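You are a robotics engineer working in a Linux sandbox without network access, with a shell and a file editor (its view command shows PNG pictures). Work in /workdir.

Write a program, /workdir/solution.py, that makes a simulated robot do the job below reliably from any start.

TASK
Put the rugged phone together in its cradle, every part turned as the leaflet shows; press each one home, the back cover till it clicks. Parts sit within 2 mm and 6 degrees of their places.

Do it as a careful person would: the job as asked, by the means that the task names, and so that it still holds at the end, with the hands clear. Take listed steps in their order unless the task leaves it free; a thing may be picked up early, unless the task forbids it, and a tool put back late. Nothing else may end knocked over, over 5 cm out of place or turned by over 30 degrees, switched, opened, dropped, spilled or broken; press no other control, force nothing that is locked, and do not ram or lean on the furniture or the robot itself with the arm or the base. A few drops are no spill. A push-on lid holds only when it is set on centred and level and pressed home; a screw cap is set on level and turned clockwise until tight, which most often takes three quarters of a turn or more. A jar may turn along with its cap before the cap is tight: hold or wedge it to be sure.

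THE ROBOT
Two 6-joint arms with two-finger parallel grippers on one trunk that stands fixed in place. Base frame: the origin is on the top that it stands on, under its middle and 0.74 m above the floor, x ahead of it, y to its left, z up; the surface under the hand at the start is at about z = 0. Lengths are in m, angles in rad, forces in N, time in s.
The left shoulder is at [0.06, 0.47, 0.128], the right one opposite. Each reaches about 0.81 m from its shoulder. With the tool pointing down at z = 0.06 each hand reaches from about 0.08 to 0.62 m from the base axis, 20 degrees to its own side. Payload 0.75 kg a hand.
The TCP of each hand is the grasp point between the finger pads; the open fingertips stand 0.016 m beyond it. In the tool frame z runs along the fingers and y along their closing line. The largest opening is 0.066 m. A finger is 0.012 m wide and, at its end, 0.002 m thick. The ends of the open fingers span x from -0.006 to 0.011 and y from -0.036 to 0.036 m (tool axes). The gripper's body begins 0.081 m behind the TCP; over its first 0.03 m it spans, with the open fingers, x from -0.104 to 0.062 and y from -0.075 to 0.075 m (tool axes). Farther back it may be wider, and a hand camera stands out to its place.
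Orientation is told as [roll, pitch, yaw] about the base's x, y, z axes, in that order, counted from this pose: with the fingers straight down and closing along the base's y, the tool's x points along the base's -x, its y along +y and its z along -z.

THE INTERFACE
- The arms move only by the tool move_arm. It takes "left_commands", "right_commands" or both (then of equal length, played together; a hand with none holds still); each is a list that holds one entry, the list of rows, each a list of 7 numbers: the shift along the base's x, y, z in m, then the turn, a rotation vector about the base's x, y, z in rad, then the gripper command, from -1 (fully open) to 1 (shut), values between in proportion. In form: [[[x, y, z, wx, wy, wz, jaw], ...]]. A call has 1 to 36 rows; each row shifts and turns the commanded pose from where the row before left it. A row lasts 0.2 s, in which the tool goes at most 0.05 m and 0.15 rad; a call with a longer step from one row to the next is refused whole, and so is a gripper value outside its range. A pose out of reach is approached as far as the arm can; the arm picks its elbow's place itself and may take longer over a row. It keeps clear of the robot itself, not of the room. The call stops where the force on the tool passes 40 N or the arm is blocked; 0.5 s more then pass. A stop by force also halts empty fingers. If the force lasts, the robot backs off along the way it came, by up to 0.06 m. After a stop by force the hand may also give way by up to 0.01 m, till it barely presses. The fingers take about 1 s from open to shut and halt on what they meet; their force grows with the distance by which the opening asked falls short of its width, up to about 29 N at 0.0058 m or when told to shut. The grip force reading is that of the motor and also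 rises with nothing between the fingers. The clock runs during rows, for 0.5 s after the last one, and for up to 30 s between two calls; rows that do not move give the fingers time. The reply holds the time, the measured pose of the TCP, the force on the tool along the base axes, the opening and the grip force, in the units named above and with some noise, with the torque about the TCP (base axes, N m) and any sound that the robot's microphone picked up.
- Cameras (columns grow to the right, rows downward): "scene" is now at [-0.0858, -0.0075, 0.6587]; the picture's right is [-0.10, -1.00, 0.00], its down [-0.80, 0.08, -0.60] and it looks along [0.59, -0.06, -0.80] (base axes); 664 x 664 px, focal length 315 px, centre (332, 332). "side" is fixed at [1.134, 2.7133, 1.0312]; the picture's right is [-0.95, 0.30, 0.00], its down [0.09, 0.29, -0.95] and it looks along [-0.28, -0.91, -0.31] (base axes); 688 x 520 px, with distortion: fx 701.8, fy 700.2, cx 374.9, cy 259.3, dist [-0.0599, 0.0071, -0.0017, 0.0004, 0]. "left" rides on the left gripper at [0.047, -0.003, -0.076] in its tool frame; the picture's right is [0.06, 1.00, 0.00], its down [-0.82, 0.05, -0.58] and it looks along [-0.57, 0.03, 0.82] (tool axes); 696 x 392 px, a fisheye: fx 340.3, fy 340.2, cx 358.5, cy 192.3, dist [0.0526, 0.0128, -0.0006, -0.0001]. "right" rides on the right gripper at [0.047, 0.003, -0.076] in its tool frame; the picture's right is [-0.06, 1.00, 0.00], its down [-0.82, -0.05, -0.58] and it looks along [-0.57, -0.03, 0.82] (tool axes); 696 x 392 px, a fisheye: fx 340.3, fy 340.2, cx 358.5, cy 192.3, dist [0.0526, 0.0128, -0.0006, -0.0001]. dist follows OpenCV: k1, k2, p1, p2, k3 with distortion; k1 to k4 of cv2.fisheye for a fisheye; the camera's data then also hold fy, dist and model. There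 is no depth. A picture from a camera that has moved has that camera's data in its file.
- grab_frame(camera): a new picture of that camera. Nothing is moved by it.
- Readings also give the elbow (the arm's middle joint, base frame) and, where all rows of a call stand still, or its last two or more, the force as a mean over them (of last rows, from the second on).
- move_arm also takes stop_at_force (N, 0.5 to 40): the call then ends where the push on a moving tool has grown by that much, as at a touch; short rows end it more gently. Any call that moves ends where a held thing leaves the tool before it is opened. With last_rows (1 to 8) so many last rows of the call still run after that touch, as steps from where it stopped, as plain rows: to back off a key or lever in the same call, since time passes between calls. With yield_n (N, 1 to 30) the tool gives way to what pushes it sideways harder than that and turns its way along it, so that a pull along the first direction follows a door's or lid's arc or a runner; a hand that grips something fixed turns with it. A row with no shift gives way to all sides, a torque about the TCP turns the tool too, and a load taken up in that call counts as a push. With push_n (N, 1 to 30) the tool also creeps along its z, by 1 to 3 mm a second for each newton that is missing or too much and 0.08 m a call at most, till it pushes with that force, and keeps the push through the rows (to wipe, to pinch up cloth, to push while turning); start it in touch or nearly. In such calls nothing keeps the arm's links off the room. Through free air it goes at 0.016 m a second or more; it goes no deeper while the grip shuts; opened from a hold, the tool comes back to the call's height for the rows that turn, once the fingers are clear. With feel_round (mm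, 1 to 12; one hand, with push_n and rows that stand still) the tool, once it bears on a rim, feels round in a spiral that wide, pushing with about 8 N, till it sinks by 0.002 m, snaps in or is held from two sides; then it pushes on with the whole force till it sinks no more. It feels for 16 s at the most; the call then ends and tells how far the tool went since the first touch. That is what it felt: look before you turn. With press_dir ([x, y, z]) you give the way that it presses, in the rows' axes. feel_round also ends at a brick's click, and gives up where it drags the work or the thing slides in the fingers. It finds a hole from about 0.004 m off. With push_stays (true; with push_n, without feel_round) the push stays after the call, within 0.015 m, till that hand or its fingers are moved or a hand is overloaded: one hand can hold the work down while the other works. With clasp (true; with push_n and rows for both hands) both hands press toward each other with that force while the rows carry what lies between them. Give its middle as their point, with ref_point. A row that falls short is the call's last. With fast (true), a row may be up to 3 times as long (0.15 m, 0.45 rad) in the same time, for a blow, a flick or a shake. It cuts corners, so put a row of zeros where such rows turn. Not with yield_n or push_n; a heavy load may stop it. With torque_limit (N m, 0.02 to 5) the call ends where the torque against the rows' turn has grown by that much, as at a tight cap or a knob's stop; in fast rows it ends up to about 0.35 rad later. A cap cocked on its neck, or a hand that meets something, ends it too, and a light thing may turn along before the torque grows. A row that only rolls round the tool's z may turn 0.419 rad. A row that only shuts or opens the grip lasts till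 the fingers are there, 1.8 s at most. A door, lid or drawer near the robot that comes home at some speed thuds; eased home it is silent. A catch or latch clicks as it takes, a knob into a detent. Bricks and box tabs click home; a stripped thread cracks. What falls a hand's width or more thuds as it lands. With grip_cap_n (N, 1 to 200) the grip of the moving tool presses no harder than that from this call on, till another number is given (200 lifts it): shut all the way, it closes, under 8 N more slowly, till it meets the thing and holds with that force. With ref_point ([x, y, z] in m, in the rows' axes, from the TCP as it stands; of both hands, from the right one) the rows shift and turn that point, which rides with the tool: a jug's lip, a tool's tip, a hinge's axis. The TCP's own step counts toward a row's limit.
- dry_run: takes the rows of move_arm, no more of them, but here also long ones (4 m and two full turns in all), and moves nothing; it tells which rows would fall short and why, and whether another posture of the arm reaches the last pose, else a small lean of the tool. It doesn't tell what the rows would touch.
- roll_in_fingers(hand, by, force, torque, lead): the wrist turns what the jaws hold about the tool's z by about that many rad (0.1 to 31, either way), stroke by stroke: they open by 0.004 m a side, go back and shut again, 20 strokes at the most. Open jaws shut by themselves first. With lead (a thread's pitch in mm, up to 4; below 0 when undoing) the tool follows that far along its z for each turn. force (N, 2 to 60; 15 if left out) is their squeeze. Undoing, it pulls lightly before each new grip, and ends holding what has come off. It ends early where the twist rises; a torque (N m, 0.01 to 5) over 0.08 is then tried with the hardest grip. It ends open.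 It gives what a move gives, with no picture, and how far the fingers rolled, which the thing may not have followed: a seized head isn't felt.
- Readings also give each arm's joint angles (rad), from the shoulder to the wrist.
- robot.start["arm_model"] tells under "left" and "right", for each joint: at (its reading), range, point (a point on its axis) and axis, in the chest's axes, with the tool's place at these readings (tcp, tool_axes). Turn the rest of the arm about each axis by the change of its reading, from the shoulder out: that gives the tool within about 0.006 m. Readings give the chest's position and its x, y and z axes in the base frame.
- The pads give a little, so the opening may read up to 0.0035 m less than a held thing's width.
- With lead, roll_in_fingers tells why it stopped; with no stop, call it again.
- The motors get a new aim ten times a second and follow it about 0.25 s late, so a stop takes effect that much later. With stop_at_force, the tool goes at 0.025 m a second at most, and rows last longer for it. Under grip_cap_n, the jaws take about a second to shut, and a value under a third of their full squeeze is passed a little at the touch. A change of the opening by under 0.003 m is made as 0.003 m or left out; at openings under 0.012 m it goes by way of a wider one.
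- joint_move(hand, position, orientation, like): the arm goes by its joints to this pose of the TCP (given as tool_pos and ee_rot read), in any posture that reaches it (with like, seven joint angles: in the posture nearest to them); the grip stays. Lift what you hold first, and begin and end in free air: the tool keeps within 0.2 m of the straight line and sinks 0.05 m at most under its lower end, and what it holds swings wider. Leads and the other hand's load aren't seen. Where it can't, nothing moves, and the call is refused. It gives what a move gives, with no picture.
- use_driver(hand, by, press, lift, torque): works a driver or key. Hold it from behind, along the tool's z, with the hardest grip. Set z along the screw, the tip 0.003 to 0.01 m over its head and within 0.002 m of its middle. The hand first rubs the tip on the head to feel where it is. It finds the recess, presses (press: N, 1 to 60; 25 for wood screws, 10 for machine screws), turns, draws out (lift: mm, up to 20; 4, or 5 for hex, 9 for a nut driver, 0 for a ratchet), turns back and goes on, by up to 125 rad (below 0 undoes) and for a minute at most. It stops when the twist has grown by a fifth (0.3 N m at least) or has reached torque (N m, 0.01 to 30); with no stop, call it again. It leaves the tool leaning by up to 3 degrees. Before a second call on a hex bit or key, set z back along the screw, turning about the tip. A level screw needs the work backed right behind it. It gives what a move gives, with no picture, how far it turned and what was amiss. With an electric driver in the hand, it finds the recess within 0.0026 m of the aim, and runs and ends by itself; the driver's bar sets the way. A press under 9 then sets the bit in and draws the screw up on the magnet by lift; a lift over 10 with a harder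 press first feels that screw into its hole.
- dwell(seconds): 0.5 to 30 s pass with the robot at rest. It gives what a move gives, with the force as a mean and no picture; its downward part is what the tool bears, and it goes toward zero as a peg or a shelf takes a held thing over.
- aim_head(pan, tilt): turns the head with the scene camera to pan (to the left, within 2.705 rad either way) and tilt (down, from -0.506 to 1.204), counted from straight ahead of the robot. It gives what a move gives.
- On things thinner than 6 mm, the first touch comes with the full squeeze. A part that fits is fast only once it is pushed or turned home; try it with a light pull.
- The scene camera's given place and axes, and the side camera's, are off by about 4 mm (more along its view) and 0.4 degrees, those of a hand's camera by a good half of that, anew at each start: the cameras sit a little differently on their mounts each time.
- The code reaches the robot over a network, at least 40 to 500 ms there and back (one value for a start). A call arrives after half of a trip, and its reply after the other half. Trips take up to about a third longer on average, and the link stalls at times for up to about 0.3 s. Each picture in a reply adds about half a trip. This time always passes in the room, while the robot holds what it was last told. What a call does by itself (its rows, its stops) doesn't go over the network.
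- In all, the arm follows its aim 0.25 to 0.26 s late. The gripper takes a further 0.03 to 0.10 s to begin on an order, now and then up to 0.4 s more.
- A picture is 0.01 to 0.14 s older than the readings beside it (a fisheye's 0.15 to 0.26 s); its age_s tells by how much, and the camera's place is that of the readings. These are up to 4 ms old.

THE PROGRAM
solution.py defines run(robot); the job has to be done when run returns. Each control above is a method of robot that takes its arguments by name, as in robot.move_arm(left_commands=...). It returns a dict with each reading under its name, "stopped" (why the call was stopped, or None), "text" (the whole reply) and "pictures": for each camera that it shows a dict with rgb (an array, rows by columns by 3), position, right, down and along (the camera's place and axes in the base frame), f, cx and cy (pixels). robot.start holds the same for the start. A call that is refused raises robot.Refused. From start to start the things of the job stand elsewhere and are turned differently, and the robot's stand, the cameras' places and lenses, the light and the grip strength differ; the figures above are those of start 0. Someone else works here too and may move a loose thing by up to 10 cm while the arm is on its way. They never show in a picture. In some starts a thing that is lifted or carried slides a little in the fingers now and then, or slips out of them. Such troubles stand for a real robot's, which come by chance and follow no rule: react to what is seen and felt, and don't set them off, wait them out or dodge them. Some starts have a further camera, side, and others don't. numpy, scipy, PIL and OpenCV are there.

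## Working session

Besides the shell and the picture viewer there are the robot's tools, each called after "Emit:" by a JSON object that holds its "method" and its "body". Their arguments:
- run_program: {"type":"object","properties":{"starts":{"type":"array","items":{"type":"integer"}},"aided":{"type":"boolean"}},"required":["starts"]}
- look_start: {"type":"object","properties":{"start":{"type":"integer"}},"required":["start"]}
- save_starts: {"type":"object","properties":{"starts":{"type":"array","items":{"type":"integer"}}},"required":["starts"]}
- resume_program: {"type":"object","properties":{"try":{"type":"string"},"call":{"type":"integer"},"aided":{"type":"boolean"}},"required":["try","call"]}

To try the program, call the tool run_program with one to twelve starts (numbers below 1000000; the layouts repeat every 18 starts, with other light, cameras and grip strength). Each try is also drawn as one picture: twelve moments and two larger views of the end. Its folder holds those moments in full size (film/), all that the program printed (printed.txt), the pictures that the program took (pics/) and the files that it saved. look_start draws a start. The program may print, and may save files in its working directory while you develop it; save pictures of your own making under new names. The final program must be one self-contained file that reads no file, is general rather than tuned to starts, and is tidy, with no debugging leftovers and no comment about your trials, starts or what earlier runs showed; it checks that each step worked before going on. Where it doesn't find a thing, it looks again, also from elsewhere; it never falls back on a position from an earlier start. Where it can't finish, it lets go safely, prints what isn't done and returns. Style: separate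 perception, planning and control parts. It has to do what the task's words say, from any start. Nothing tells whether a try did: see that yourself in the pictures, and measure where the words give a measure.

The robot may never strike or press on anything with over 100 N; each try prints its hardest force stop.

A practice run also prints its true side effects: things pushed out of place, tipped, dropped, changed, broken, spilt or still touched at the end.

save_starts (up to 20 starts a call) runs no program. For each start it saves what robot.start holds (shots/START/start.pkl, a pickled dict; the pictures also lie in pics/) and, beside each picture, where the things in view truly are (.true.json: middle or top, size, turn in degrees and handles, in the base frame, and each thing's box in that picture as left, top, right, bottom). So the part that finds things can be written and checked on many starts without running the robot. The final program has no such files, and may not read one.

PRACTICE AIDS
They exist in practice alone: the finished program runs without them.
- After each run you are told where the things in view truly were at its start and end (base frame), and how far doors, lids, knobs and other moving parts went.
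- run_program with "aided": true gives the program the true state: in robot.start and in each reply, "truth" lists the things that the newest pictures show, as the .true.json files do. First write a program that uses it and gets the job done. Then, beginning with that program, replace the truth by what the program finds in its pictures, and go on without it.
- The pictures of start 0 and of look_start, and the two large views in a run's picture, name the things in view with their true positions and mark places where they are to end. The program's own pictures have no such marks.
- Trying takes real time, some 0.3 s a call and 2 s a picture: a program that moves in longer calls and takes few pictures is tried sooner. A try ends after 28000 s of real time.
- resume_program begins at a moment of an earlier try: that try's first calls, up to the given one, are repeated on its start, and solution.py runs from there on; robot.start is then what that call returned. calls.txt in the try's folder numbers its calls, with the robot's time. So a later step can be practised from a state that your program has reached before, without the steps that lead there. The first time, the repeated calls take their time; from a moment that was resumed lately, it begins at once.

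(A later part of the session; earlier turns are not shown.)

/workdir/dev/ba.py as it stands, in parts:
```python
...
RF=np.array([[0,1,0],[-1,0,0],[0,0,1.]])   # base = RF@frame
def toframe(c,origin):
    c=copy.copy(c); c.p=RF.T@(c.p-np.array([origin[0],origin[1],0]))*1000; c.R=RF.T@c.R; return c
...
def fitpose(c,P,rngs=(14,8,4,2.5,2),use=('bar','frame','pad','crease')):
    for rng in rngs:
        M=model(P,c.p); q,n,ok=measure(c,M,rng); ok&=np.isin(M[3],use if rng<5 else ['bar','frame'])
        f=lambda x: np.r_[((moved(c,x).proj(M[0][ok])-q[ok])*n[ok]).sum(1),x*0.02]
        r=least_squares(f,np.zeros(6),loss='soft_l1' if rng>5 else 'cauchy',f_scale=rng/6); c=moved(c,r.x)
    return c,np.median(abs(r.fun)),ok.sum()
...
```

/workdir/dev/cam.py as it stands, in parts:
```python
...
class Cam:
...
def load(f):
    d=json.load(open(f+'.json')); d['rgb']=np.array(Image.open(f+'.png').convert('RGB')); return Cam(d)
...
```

```bash
cd /workdir/dev; python3 -c "import matplotlib; print(matplotlib.__version__)"; cat > an3.py <<'EOF'
from ba import *
from xlib import *
P,_=pickle.load(open('ba.pkl','rb'))
L=pickle.load(open('../runs/005_start0/log.pkl','rb'))
cmd=np.array([310,60,70.]); w=np.zeros(3); off=None
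for tag,r in L[3:]:
    if tag[0]=='rows':
        d=np.array(tag[2]).sum(0); cmd+=d[:3]*1000; w+=d[3:6]
        print(np.round(cmd,1),np.round(w,3),np.round(np.array(r['left_tool_pos'])*1000,1),r['left_ee_rot'],r['left_joint angles'],r['left_force'])
    else:
        c=toframe(Cam(r['pictures']['left']),(0.31,0.02))
        c1,e,n=fitpose(c,P,(18,14,8,4,2.5,2))
        # error at the fingertip
        tip=np.array([0,0,0]); Q=c1.R@c.R.T; tcp=RF.T@(np.array(last['left_tool_pos'])-[.31,.02,0])*1000
        print('      PIC tcp err',np.round(RF@(Q@(tcp-c.p)+c1.p-tcp),2),'rot',np.round(RF@Rot.from_matrix(Q).as_rotvec(degrees=True),2),round(e,2),n)
    if 'left_tool_pos' in r: last=r
EOF
python3 an3.py > an3.txt; awk 'NR%2==0 || /PIC/' an3.txt | cut -c1-150
```

```text
[310.  60.  72.] [0. 0. 0.] [308.5  60.3  70.2] [0.005, 0.003, 0.004] [1.026, 0.497, 0.0, 1.391, 0.0, 1.262, 1.028] [-0.7, 0.1, 0.0]
[310.  60.  74.] [0. 0. 0.] [308.   61.2  70.3] [0.011, 0.007, 0.003] [1.026, 0.497, 0.0, 1.389, 0.0, 1.267, 1.028] [0.1, 0.3, -0.2]
      PIC tcp err [ 0.22 -3.12  1.33] rot [ 0.93 -1.3  -2.74] 0.11 212
[310.  60.  75.] [0. 0. 0.] [308.   61.1  70.4] [0.01, 0.005, 0.003] [1.026, 0.497, 0.0, 1.389, 0.002, 1.267, 1.028] [-1.2, 0.9, -0.2]
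[310.  60.  77.] [0. 0. 0.] [307.7  61.7  71.6] [0.014, 0.009, 0.003] [1.026, 0.497, 0.0, 1.386, 0.002, 1.276, 1.028] [-2.0, 1.7, -1.5]
      PIC tcp err [-0.1  -3.2   1.04] rot [ 0.92 -1.3  -2.74] 0.08 210
[310.  60.  80.] [0. 0. 0.] [307.8  61.2  74. ] [0.016, 0.011, 0.003] [1.026, 0.497, 0.0, 1.377, 0.002, 1.286, 1.028] [-1.1, 1.7, -1.3]
[310.  60.  82.] [0. 0. 0.] [307.7  61.2  74.4] [0.016, 0.011, 0.003] [1.026, 0.497, 0.0, 1.375, 0.002, 1.288, 1.028] [-0.7, 1.9, -1.0]
      PIC tcp err [ 0.21 -3.21  1.21] rot [ 0.89 -1.26 -2.7 ] 0.11 212
[310.  60.  81.] [0. 0. 0.] [307.9  61.2  74.7] [0.016, 0.011, 0.003] [1.026, 0.497, 0.0, 1.375, 0.002, 1.288, 1.028] [-0.4, 1.5, -0.8]
[310.  60.  79.] [0. 0. 0.] [308.3  60.4  75.1] [0.012, 0.007, 0.003] [1.026, 0.496, 0.0, 1.375, 0.002, 1.285, 1.028] [-0.2, 0.7, 0.1]
      PIC tcp err [-0.11 -2.98  1.27] rot [ 0.89 -1.33 -2.74] 0.11 213
[310.  60.  76.] [0. 0. 0.] [309.1  59.   75. ] [0.005, 0.004, 0.004] [1.026, 0.496, 0.0, 1.375, 0.002, 1.278, 1.028] [0.3, -0.9, 0.9]
[310.  60.  74.] [0. 0. 0.] [309.   58.9  73.3] [0.004, 0.002, 0.003] [1.026, 0.497, 0.0, 1.381, 0.002, 1.269, 1.028] [0.9, -1.7, 0.9]
      PIC tcp err [ 0.3  -2.9   1.18] rot [ 0.91 -1.21 -2.76] 0.13 213
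[310.  60.  73.] [0. 0. 0.] [308.9  59.   73.1] [0.004, 0.002, 0.003] [1.026, 0.497, 0.0, 1.381, 0.002, 1.269, 1.028] [-0.3, -0.8, 1.4]
[310.  60.  71.] [0. 0. 0.] [309.6  58.6  72.4] [0.0, 0.0, 0.003] [1.026, 0.497, 0.0, 1.382, 0.002, 1.262, 1.028] [0.1, -1.3, 0.7]
      PIC tcp err [ 0.07 -3.26  1.36] rot [ 0.95 -1.37 -2.73] 0.13 208
[310.  60.  68.] [0. 0. 0.] [309.6  58.1  70.7] [-0.004, -0.002, 0.004] [1.026, 0.499, 0.0, 1.386, 0.002, 1.253, 1.028] [0.2, -0.4, 0.9]
[310.  60.  66.] [0. 0. 0.] [309.6  58.   68.4] [-0.004, -0.002, 0.004] [1.026, 0.501, 0.0, 1.391, 0.002, 1.246, 1.028] [-0.4, -0.1, 0.5]
      PIC tcp err [ 0.12 -3.09  1.49] rot [ 0.93 -1.27 -2.74] 0.1 208
[310.  60.  65.] [0. 0. 0.] [309.5  58.2  67.4] [-0.004, -0.002, 0.004] [1.026, 0.501, 0.0, 1.395, 0.002, 1.243, 1.028] [-0.2, -0.1, 1.0]
[310.  60.  63.] [0. 0. 0.] [309.4  58.2  66.1] [-0.004, -0.002, 0.004] [1.026, 0.503, 0.0, 1.395, 0.002, 1.241, 1.028] [0.0, -0.1, 0.8]
      PIC tcp err [-0.16 -3.33  1.28] rot [ 0.93 -1.37 -2.78] 0.12 206
[310.  60.  64.] [0. 0. 0.] [309.   59.   64.4] [-0.002, 0.0, 0.004] [1.026, 0.503, 0.0, 1.4, 0.002, 1.237, 1.028] [0.1, -0.4, 0.2]
[310.  60.  66.] [0. 0. 0.] [308.3  60.2  64.4] [0.005, 0.003, 0.004] [1.026, 0.504, 0.0, 1.4, 0.002, 1.244, 1.028] [-1.2, 1.4, 0.1]
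      PIC tcp err [-0.09 -3.14  1.19] rot [ 0.93 -1.26 -2.81] 0.1 200
[310.  60.  67.] [0. 0. 0.] [308.2  60.3  64.4] [0.007, 0.005, 0.003] [1.026, 0.504, 0.0, 1.4, 0.002, 1.246, 1.028] [-0.5, 0.3, 0.1]
[310.  60.  69.] [0. 0. 0.] [307.9  61.   64.8] [0.011, 0.007, 0.004] [1.026, 0.504, 0.0, 1.398, 0.002, 1.251, 1.028] [-1.0, 0.9, -0.5]
      PIC tcp err [-0.1  -3.22  1.22] rot [ 0.97 -1.31 -2.73] 0.1 198
[310.  60.  72.] [0. 0. 0.] [307.7  61.4  66.3] [0.014, 0.009, 0.003] [1.026, 0.504, 0.0, 1.393, 0.002, 1.262, 1.028] [-1.5, 2.5, -1.9]
[310.  60.  74.] [0. 0. 0.] [307.6  61.4  67.4] [0.016, 0.011, 0.003] [1.026, 0.504, 0.0, 1.389, 0.002, 1.267, 1.028] [-1.2, 2.1, -2.2]
      PIC tcp err [ 0.12 -3.31  1.02] rot [ 0.9  -1.26 -2.75] 0.12 203
[310.  60.  75.] [0. 0. 0.] [307.6  61.4  67.7] [0.016, 0.011, 0.003] [1.026, 0.503, 0.0, 1.389, 0.002, 1.269, 1.028] [-0.4, 1.7, -1.1]
[310.  60.  75.] [0. 0. 0.] [307.4  61.7  68.3] [0.017, 0.012, 0.004] [1.026, 0.503, 0.0, 1.388, 0.002, 1.272, 1.028] [0.5, 0.0, -1.5]
[310.  60.  73.] [0. 0. 0.] [307.8  61.1  68.4] [0.014, 0.01, 0.003] [1.026, 0.503, 0.0, 1.386, 0.002, 1.269, 1.028] [-0.2, 0.5, -0.7]
      PIC tcp err [ 0.14 -3.1   1.2 ] rot [ 0.91 -1.28 -2.74] 0.12 207
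[310.  60.  70.] [0. 0. 0.] [308.5  59.7  68.4] [0.007, 0.005, 0.004] [1.026, 0.503, 0.0, 1.388, 0.002, 1.262, 1.028] [0.9, -0.6, 0.7]
[312.  60.  70.] [0. 0. 0.] [308.6  59.7  68.3] [0.007, 0.005, 0.004] [1.026, 0.503, 0.0, 1.386, 0.002, 1.262, 1.026] [-0.9, 3.2, 0.0]
[314.  60.  70.] [0. 0. 0.] [310.3  60.5  68.4] [0.007, 0.005, 0.004] [1.021, 0.503, 0.0, 1.386, 0.002, 1.262, 1.025] [-0.8, 2.8, -1.2]
[316.  60.  70.] [0. 0. 0.] [311.4  60.9  68.7] [0.007, 0.005, 0.004] [1.019, 0.504, 0.0, 1.384, 0.002, 1.262, 1.021] [-2.9, 4.1, -0.4]
[318.  60.  70.] [0. 0. 0.] [313.8  59.9  69.1] [0.005, 0.005, 0.003] [1.016, 0.508, 0.0, 1.374, 0.002, 1.265, 1.018] [-2.5, 4.1, 0.2]
[320.  60.  70.] [0. 0. 0.] [316.   60.   68.9] [0.005, 0.005, 0.003] [1.012, 0.513, 0.0, 1.367, 0.002, 1.269, 1.014] [-2.6, 3.9, 0.0]
[322.  60.  70.] [0. 0. 0.] [317.4  59.5  69.4] [0.005, 0.005, 0.003] [1.011, 0.515, 0.0, 1.361, 0.002, 1.271, 1.012] [-2.6, 4.0, -0.5]
[320.  60.  70.] [0. 0. 0.] [317.6  59.4  69.4] [0.005, 0.005, 0.003] [1.011, 0.517, 0.0, 1.361, 0.002, 1.271, 1.012] [-0.4, 1.8, -0.4]
[318.  60.  70.] [0. 0. 0.] [317.7  59.2  69.1] [0.003, 0.003, 0.003] [1.011, 0.517, 0.0, 1.361, 0.002, 1.269, 1.012] [1.1, -2.0, 0.7]
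[316.  60.  70.] [0. 0. 0.] [317.1  59.6  68.4] [0.005, 0.003, 0.003] [1.011, 0.517, 0.0, 1.365, 0.002, 1.269, 1.012] [1.6, -2.5, 0.5]
[314.  60.  70.] [0. 0. 0.] [315.7  59.7  67.8] [0.007, 0.006, 0.002] [1.012, 0.517, 0.0, 1.368, 0.002, 1.267, 1.014] [1.9, -2.7, 0.5]
[312.  60.  70.] [0. 0. 0.] [313.2  60.1  65.3] [0.011, 0.007, 0.002] [1.018, 0.515, 0.0, 1.377, 0.002, 1.262, 1.018] [1.8, -3.2, -0.6]
[310.  60.  70.] [0. 0. 0.] [310.9  59.9  63.6] [0.013, 0.009, 0.002] [1.021, 0.515, 0.0, 1.382, 0.002, 1.258, 1.021] [2.6, -3.8, 0.8]
[308.  60.  70.] [0. 0. 0.] [308.6  60.1  62.2] [0.016, 0.01, 0.002] [1.025, 0.515, 0.0, 1.388, 0.002, 1.258, 1.025] [2.5, -3.8, -0.1]
[306.  60.  70.] [0. 0. 0.] [307.   60.4  61.3] [0.016, 0.01, 0.002] [1.028, 0.513, 0.0, 1.395, 0.002, 1.255, 1.028] [3.2, -4.0, -0.7]
[304.  60.  70.] [0. 0. 0.] [304.7  60.1  61.9] [0.016, 0.01, 0.002] [1.031, 0.51, 0.0, 1.4, 0.002, 1.253, 1.031] [1.9, -4.0, -0.2]
[302.  60.  70.] [0. 0. 0.] [303.3  59.8  62.7] [0.016, 0.01, 0.002] [1.035, 0.506, 0.0, 1.401, 0.002, 1.251, 1.035] [3.1, -3.8, -0.5]
[304.  60.  70.] [0. 0. 0.] [302.7  60.5  61.6] [0.018, 0.012, 0.002] [1.035, 0.504, 0.0, 1.407, 0.002, 1.25, 1.035] [1.1, -2.0, -1.2]
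[306.  60.  70.] [0. 0. 0.] [302.6  60.7  62. ] [0.018, 0.012, 0.002] [1.035, 0.504, 0.0, 1.407, 0.002, 1.251, 1.035] [-0.2, 0.1, -1.4]
[308.  60.  70.] [0. 0. 0.] [303.9  61.2  62.6] [0.018, 0.012, 0.003] [1.031, 0.504, 0.0, 1.405, 0.002, 1.253, 1.033] [-1.4, 1.6, -1.6]
[310.  60.  70.] [0. 0. 0.] [305.1  61.5  63.3] [0.016, 0.01, 0.003] [1.03, 0.504, 0.0, 1.403, 0.002, 1.255, 1.031] [-0.5, 0.5, -0.6]
[312.  60.  70.] [0. 0. 0.] [306.7  60.9  65.2] [0.012, 0.008, 0.004] [1.028, 0.504, 0.0, 1.396, 0.002, 1.257, 1.028] [-0.8, 2.3, -0.7]
[314.  60.  70.] [0. 0. 0.] [308.9  61.3  66.5] [0.01, 0.008, 0.004] [1.023, 0.504, 0.0, 1.393, 0.002, 1.26, 1.025] [-1.7, 1.8, -0.7]
[316.  60.  70.] [0. 0. 0.] [312.2  60.9  68.9] [0.005, 0.005, 0.003] [1.018, 0.504, 0.0, 1.384, 0.002, 1.262, 1.019] [-1.9, 2.8, 0.3]
[314.  60.  70.] [0. 0. 0.] [312.6  61.   68.9] [0.005, 0.005, 0.003] [1.018, 0.504, 0.0, 1.382, 0.002, 1.262, 1.019] [-1.6, 1.1, 0.8]
[312.  60.  70.] [0. 0. 0.] [312.7  60.7  68.8] [0.005, 0.004, 0.003] [1.018, 0.504, 0.0, 1.382, 0.002, 1.26, 1.019] [0.6, -0.9, 0.4]
[310.  60.  70.] [0. 0. 0.] [312.   60.1  68.6] [0.003, 0.004, 0.002] [1.019, 0.504, 0.0, 1.384, 0.002, 1.26, 1.019] [1.4, -2.2, 0.4]
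[310.  62.  70.] [0. 0. 0.] [311.1  61.1  66.6] [0.007, 0.005, 0.002] [1.019, 0.504, 0.0, 1.391, 0.002, 1.257, 1.021] [2.3, -2.2, 0.5]
[310.  64.  70.] [0. 0. 0.] [310.   62.5  64.5] [0.01, 0.007, 0.001] [1.019, 0.504, 0.0, 1.398, 0.002, 1.253, 1.021] [2.5, -3.2, 0.2]
      PIC tcp err [ 0.27 -3.36  1.66] rot [ 0.88 -1.23 -2.75] 0.1 207
[310.  65.  70.] [0. 0. 0.] [309.5  63.7  63.2] [0.014, 0.009, 0.002] [1.019, 0.504, 0.0, 1.403, 0.002, 1.251, 1.021] [2.6, -2.9, -0.7]
[310.  67.  70.] [0. 0. 0.] [308.2  66.   61.1] [0.016, 0.011, 0.002] [1.019, 0.499, 0.0, 1.417, 0.002, 1.244, 1.021] [1.9, -4.5, -0.8]
      PIC tcp err [ 0.13 -3.2   1.03] rot [ 0.95 -1.25 -2.8 ] 0.1 201
[310.  70.  70.] [0. 0. 0.] [307.6  68.   62.1] [0.016, 0.011, 0.003] [1.018, 0.492, 0.0, 1.428, 0.002, 1.243, 1.019] [2.4, -4.5, -0.5]
[310.  72.  70.] [0. 0. 0.] [306.8  70.5  61.9] [0.016, 0.012, 0.003] [1.018, 0.483, 0.0, 1.442, 0.002, 1.236, 1.019] [2.8, -3.8, -0.1]
      PIC tcp err [-0.05 -3.19  1.38] rot [ 0.96 -1.24 -2.78] 0.11 201
[310.  71.  70.] [0. 0. 0.] [306.8  70.6  62. ] [0.016, 0.011, 0.003] [1.018, 0.483, 0.0, 1.442, 0.002, 1.236, 1.019] [1.1, -2.9, -1.4]
[310.  69.  70.] [0. 0. 0.] [306.6  71.   62.4] [0.018, 0.012, 0.003] [1.016, 0.483, 0.0, 1.442, 0.002, 1.237, 1.019] [-0.7, -0.3, -1.3]
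      PIC tcp err [ 0.16 -3.23  1.3 ] rot [ 0.97 -1.25 -2.8 ] 0.11 204
[310.  66.  70.] [0. 0. 0.] [308.3  68.3  66.2] [0.011, 0.007, 0.004] [1.016, 0.482, 0.0, 1.429, 0.002, 1.243, 1.019] [-1.4, 2.4, -0.9]
[310.  64.  70.] [0. 0. 0.] [309.   66.7  68.3] [0.005, 0.005, 0.003] [1.018, 0.482, 0.0, 1.422, 0.002, 1.246, 1.019] [-1.1, 2.5, -0.5]
      PIC tcp err [-0.05 -3.15  1.21] rot [ 0.96 -1.28 -2.79] 0.1 209
[310.  63.  70.] [0. 0. 0.] [309.6  65.5  68.6] [0.005, 0.005, 0.003] [1.018, 0.485, 0.0, 1.415, 0.002, 1.248, 1.019] [-1.5, 2.5, 0.2]
[310.  61.  70.] [0. 0. 0.] [309.2  63.8  69.3] [0.005, 0.005, 0.002] [1.019, 0.49, 0.0, 1.407, 0.002, 1.253, 1.021] [-1.6, 3.7, 0.4]
      PIC tcp err [ 0.22 -3.    1.44] rot [ 0.94 -1.28 -2.75] 0.11 211
[310.  58.  70.] [0. 0. 0.] [309.4  61.1  70. ] [0.005, 0.005, 0.002] [1.023, 0.497, 0.0, 1.391, 0.002, 1.262, 1.023] [-1.5, 3.1, 0.8]
[310.  56.  70.] [0. 0. 0.] [308.4  58.6  69. ] [0.005, 0.005, 0.002] [1.026, 0.504, 0.0, 1.382, 0.002, 1.262, 1.026] [-0.9, 3.8, -0.2]
      PIC tcp err [ 0.02 -3.04  1.18] rot [ 0.91 -1.35 -2.77] 0.12 210
[310.  55.  70.] [0. 0. 0.] [308.6  58.1  69.2] [0.005, 0.005, 0.002] [1.026, 0.506, 0.0, 1.381, 0.002, 1.264, 1.026] [-1.4, 3.7, -0.2]
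[310.  53.  70.] [0. 0. 0.] [308.5  55.3  68.7] [0.005, 0.005, 0.002] [1.03, 0.513, 0.0, 1.368, 0.002, 1.267, 1.03] [-1.3, 4.1, 0.8]
      PIC tcp err [ 0.28 -3.06  1.3 ] rot [ 0.91 -1.22 -2.77] 0.12 202
[310.  54.  70.] [0. 0. 0.] [308.9  54.6  69.3] [0.005, 0.005, 0.002] [1.03, 0.515, 0.0, 1.363, 0.002, 1.271, 1.03] [-0.6, 1.4, 1.5]
[310.  56.  70.] [0. 0. 0.] [309.7  54.2  68.2] [0.002, 0.0, 0.0] [1.03, 0.515, 0.0, 1.367, 0.0, 1.262, 1.03] [1.0, -1.3, -0.1]
      PIC tcp err [-0.22 -3.11  1.25] rot [ 0.92 -1.38 -2.75] 0.11 204
[310.  57.  70.] [0. 0. 0.] [308.9  55.6  66.5] [0.007, 0.004, 0.0] [1.03, 0.515, 0.0, 1.374, 0.0, 1.26, 1.03] [2.2, -2.6, 0.5]
[310.  59.  70.] [0. 0. 0.] [307.7  57.4  64.1] [0.012, 0.005, 0.0] [1.03, 0.515, 0.0, 1.382, 0.0, 1.258, 1.03] [3.5, -3.8, 0.6]
      PIC tcp err [-0.03 -3.1   1.13] rot [ 0.91 -1.28 -2.77] 0.11 195
[310.  62.  70.] [0. 0. 0.] [306.8  59.7  61.6] [0.014, 0.007, 0.002] [1.03, 0.513, 0.0, 1.395, 0.0, 1.251, 1.03] [1.3, -4.6, 0.1]
[310.  64.  70.] [0. 0. 0.] [306.3  62.   61.3] [0.016, 0.007, 0.002] [1.028, 0.506, 0.0, 1.407, 0.0, 1.246, 1.028] [2.4, -4.1, -0.7]
      PIC tcp err [ 0.06 -3.31  1.29] rot [ 0.93 -1.26 -2.79] 0.09 202
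[310.  65.  70.] [0. 0. 0.] [306.3  62.2  61.3] [0.016, 0.007, 0.002] [1.028, 0.504, 0.0, 1.408, 0.0, 1.246, 1.028] [2.7, -4.4, -0.2]
[310.  65.  70.] [0. 0. 0.] [306.9  64.4  61.9] [0.016, 0.007, 0.002] [1.025, 0.499, 0.0, 1.415, 0.0, 1.243, 1.026] [1.0, -3.2, -0.2]
[310.  63.  70.] [0. 0. 0.] [306.7  64.7  62.3] [0.017, 0.009, 0.002] [1.025, 0.499, 0.0, 1.415, 0.0, 1.246, 1.026] [-1.2, 1.3, -1.7]
      PIC tcp err [-0.03 -2.81  1.05] rot [ 0.97 -1.23 -2.79] 0.1 204
[310.  60.  70.] [0. 0. 0.] [308.3  62.3  66.1] [0.01, 0.003, 0.002] [1.025, 0.499, 0.0, 1.401, -0.002, 1.251, 1.026] [-1.5, 3.5, -0.7]
[310.  60.  70.] [0. 0. 0.] [308.4  62.   66.5] [0.009, 0.003, 0.002] [1.025, 0.499, 0.0, 1.401, -0.002, 1.251, 1.026] [-0.7, 3.2, -1.1]
[310.  60.  70.] [0.005 0.    0.   ] [308.4  62.2  66.9] [0.01, 0.003, 0.002] [1.025, 0.499, 0.0, 1.4, -0.002, 1.255, 1.026] [-1.9, 3.1, 0.1]
[310.  60.  70.] [0.015 0.    0.   ] [308.8  62.5  68.4] [0.015, 0.002, 0.0] [1.026, 0.499, 0.0, 1.393, -0.007, 1.264, 1.026] [-2.0, 3.6, -1.0]
[310.  60.  70.] [0.025 0.    0.   ] [309.2  62.2  68.7] [0.025, 0.003, -0.002] [1.026, 0.506, 0.0, 1.381, -0.009, 1.278, 1.028] [-0.7, 1.4, 0.1]
      PIC tcp err [ 0.04 -3.24  1.21] rot [ 0.94 -1.28 -2.74] 0.11 210
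[310.  60.  70.] [0.02 0.   0.  ] [309.9  60.1  69.1] [0.024, -0.003, -0.002] [1.03, 0.51, 0.0, 1.374, -0.014, 1.278, 1.031] [0.8, -1.0, 0.8]
[310.  60.  70.] [0.01 0.   0.  ] [308.8  58.5  68.8] [0.016, 0.002, 0.0] [1.03, 0.51, 0.0, 1.374, -0.007, 1.272, 1.031] [0.6, -1.9, 1.5]
[310.  60.  70.] [-0.  0.  0.] [308.5  59.2  65.3] [0.014, 0.0, 0.0] [1.03, 0.51, 0.0, 1.388, -0.005, 1.258, 1.031] [1.7, -2.4, 0.3]
[310.  60.  70.] [-0.01  0.    0.  ] [307.7  58.2  63.1] [0.005, 0.002, 0.002] [1.03, 0.51, 0.0, 1.395, 0.0, 1.243, 1.031] [1.7, -3.1, -0.6]
[310.  60.  70.] [-0.02  0.    0.  ] [306.1  58.2  61.6] [-0.003, 0.011, 0.002] [1.028, 0.506, 0.0, 1.405, 0.012, 1.232, 1.025] [2.2, -4.3, -0.2]
[310.  60.  70.] [-0.03  0.    0.  ] [306.3  58.7  61.2] [-0.009, 0.007, 0.002] [1.026, 0.501, 0.0, 1.415, 0.012, 1.222, 1.023] [1.3, -2.8, 0.1]
      PIC tcp err [ 0.19 -3.21  1.16] rot [ 0.91 -1.26 -2.77] 0.12 199
[310.  60.  70.] [-0.025  0.     0.   ] [306.4  59.1  61.3] [-0.01, 0.007, 0.002] [1.026, 0.501, 0.0, 1.415, 0.012, 1.222, 1.023] [1.4, -4.1, -1.1]
[310.  60.  70.] [-0.015  0.     0.   ] [305.5  61.3  62.1] [0.002, 0.012, 0.002] [1.026, 0.499, 0.0, 1.415, 0.01, 1.236, 1.023] [-0.9, 1.6, -1.6]
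[310.  60.  70.] [-0.005  0.     0.   ] [306.   62.   62.4] [0.005, 0.009, 0.0] [1.026, 0.499, 0.0, 1.414, 0.007, 1.237, 1.023] [-0.4, 1.2, 0.3]
      PIC tcp err [-0.01 -3.    1.17] rot [ 0.95 -1.26 -2.79] 0.11 200
[310.  60.  70.] [-0.    0.01  0.  ] [306.8  61.2  66. ] [0.007, 0.008, 0.0] [1.026, 0.499, 0.0, 1.401, 0.005, 1.253, 1.025] [-1.8, 2.1, -0.6]
[310.  60.  70.] [-0.    0.02  0.  ] [305.8  60.2  69. ] [0.007, 0.021, 0.002] [1.025, 0.501, 0.0, 1.389, 0.016, 1.269, 1.021] [-2.8, 3.9, -0.3]
[310.  60.  70.] [-0.    0.03  0.  ] [306.2  60.5  68.8] [0.005, 0.031, 0.003] [1.019, 0.504, 0.0, 1.384, 0.026, 1.276, 1.016] [-2.3, 3.5, -0.5]
      PIC tcp err [ 0.13 -2.96  1.35] rot [ 0.93 -1.32 -2.74] 0.12 213
[310.  60.  70.] [-0.     0.025  0.   ] [306.4  60.3  68.9] [0.005, 0.031, 0.005] [1.019, 0.504, 0.0, 1.382, 0.026, 1.276, 1.016] [-2.6, 3.1, -0.1]
[310.  60.  70.] [-0.     0.015  0.   ] [308.5  60.3  69.2] [0.005, 0.021, 0.002] [1.019, 0.504, 0.0, 1.382, 0.016, 1.272, 1.016] [-0.3, 1.6, 1.4]
[310.  60.  70.] [-0.     0.005  0.   ] [310.9  59.8  69. ] [0.004, 0.009, 0.002] [1.021, 0.504, 0.0, 1.381, 0.005, 1.262, 1.019] [1.0, -1.7, 1.3]
[310.  60.  70.] [-0.    -0.005  0.   ] [310.4  60.   66.1] [0.005, -0.003, 0.002] [1.025, 0.504, 0.0, 1.393, -0.005, 1.25, 1.026] [2.3, -3.2, 0.2]
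[310.  60.  70.] [-0.    -0.015  0.   ] [310.2  60.1  64.7] [0.009, -0.011, 0.0] [1.028, 0.504, 0.0, 1.398, -0.014, 1.243, 1.033] [1.0, -3.0, -0.3]
[310.  60.  70.] [-0.    -0.025  0.   ] [310.3  59.1  63.9] [0.007, -0.017, 0.0] [1.031, 0.504, 0.0, 1.4, -0.017, 1.236, 1.037] [2.2, -3.7, 0.5]
      PIC tcp err [-0.04 -3.32  1.39] rot [ 0.95 -1.24 -2.76] 0.09 202
[310.  60.  70.] [-0.   -0.02  0.  ] [308.4  59.8  64.4] [0.012, -0.016, 0.002] [1.035, 0.503, 0.0, 1.401, -0.019, 1.241, 1.042] [0.1, -0.4, -0.4]
[310.  60.  70.] [-0.   -0.01  0.  ] [306.7  59.4  64.3] [0.012, -0.005, 0.005] [1.035, 0.503, 0.0, 1.401, -0.01, 1.246, 1.042] [-0.2, -1.2, -0.3]
[310.  60.  70.] [-0. -0.  0.] [305.7  60.2  65.1] [0.014, 0.004, 0.005] [1.031, 0.503, 0.0, 1.398, -0.003, 1.255, 1.037] [-0.4, 2.4, -0.9]
      PIC tcp err [ 0.18 -3.15  1.36] rot [ 0.94 -1.3  -2.78] 0.12 206
[310.  60.  70.] [-0.    -0.     0.005] [305.9  60.1  65.3] [0.014, 0.004, 0.005] [1.031, 0.503, 0.0, 1.398, -0.003, 1.255, 1.037] [-1.3, 1.8, -1.0]
[310.  60.  70.] [-0.    -0.     0.015] [306.2  59.9  65.6] [0.012, 0.004, 0.005] [1.031, 0.503, 0.0, 1.398, -0.003, 1.253, 1.037] [0.5, 0.2, -1.0]
[310.  60.  70.] [-0.    -0.     0.025] [306.4  59.8  65.6] [0.01, 0.002, 0.014] [1.031, 0.503, 0.0, 1.396, -0.003, 1.253, 1.045] [0.0, 0.3, -0.2]
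      PIC tcp err [ 0.13 -3.14  1.18] rot [ 0.93 -1.3  -2.78] 0.13 206
[310.  60.  70.] [-0.   -0.    0.02] [307.1  59.   65.8] [0.005, 0.0, 0.024] [1.031, 0.503, 0.0, 1.398, -0.002, 1.246, 1.054] [0.6, -1.8, -0.7]
[310.  60.  70.] [-0.   -0.    0.01] [306.   59.9  65.9] [0.01, 0.005, 0.009] [1.03, 0.503, 0.0, 1.396, 0.0, 1.255, 1.038] [0.0, 1.7, 1.2]
[310.  60.  70.] [-0. -0. -0.] [306.3  59.7  66.1] [0.009, 0.005, 0.0] [1.03, 0.503, 0.0, 1.396, 0.0, 1.253, 1.028] [0.6, -0.4, -0.6]
[310.  60.  70.] [-0.   -0.   -0.01] [306.7  59.2  66. ] [0.006, 0.003, -0.009] [1.03, 0.503, 0.0, 1.396, 0.0, 1.25, 1.019] [0.2, -2.2, 0.4]
[310.  60.  70.] [-0.   -0.   -0.02] [306.7  60.1  66.1] [0.01, 0.004, -0.014] [1.03, 0.503, 0.0, 1.396, -0.002, 1.253, 1.014] [0.2, 0.9, -0.1]
[310.  60.  70.] [-0.   -0.   -0.03] [307.   59.6  66.1] [0.007, 0.002, -0.021] [1.03, 0.501, 0.0, 1.396, -0.002, 1.25, 1.007] [1.0, -1.7, 0.0]
      PIC tcp err [ 0.08 -3.01  1.14] rot [ 0.87 -1.3  -2.78] 0.1 192
[310.  60.  70.] [-0.    -0.    -0.025] [307.   59.6  66.1] [0.007, 0.002, -0.021] [1.03, 0.501, 0.0, 1.398, -0.002, 1.25, 1.007] [0.7, -0.7, 0.0]
[310.  60.  70.] [-0.    -0.    -0.015] [307.5  59.   65.9] [0.003, 0.0, -0.021] [1.03, 0.501, 0.0, 1.398, 0.0, 1.246, 1.007] [2.4, -2.9, 0.8]
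[310.  60.  70.] [-0.    -0.    -0.005] [306.3  60.8  66.2] [0.011, 0.007, -0.012] [1.03, 0.501, 0.0, 1.398, 0.002, 1.257, 1.016] [-1.9, 1.9, 0.5]
      PIC tcp err [-0.02 -2.89  1.25] rot [ 0.93 -1.27 -2.75] 0.09 196Traceback (most recent call last):
  File "<string>", line 1, in <module>
    import matplotlib; print(matplotlib.__version__)
    ^^^^^^^^^^^^^^^^^
ModuleNotFoundError: No module named 'matplotlib'
```

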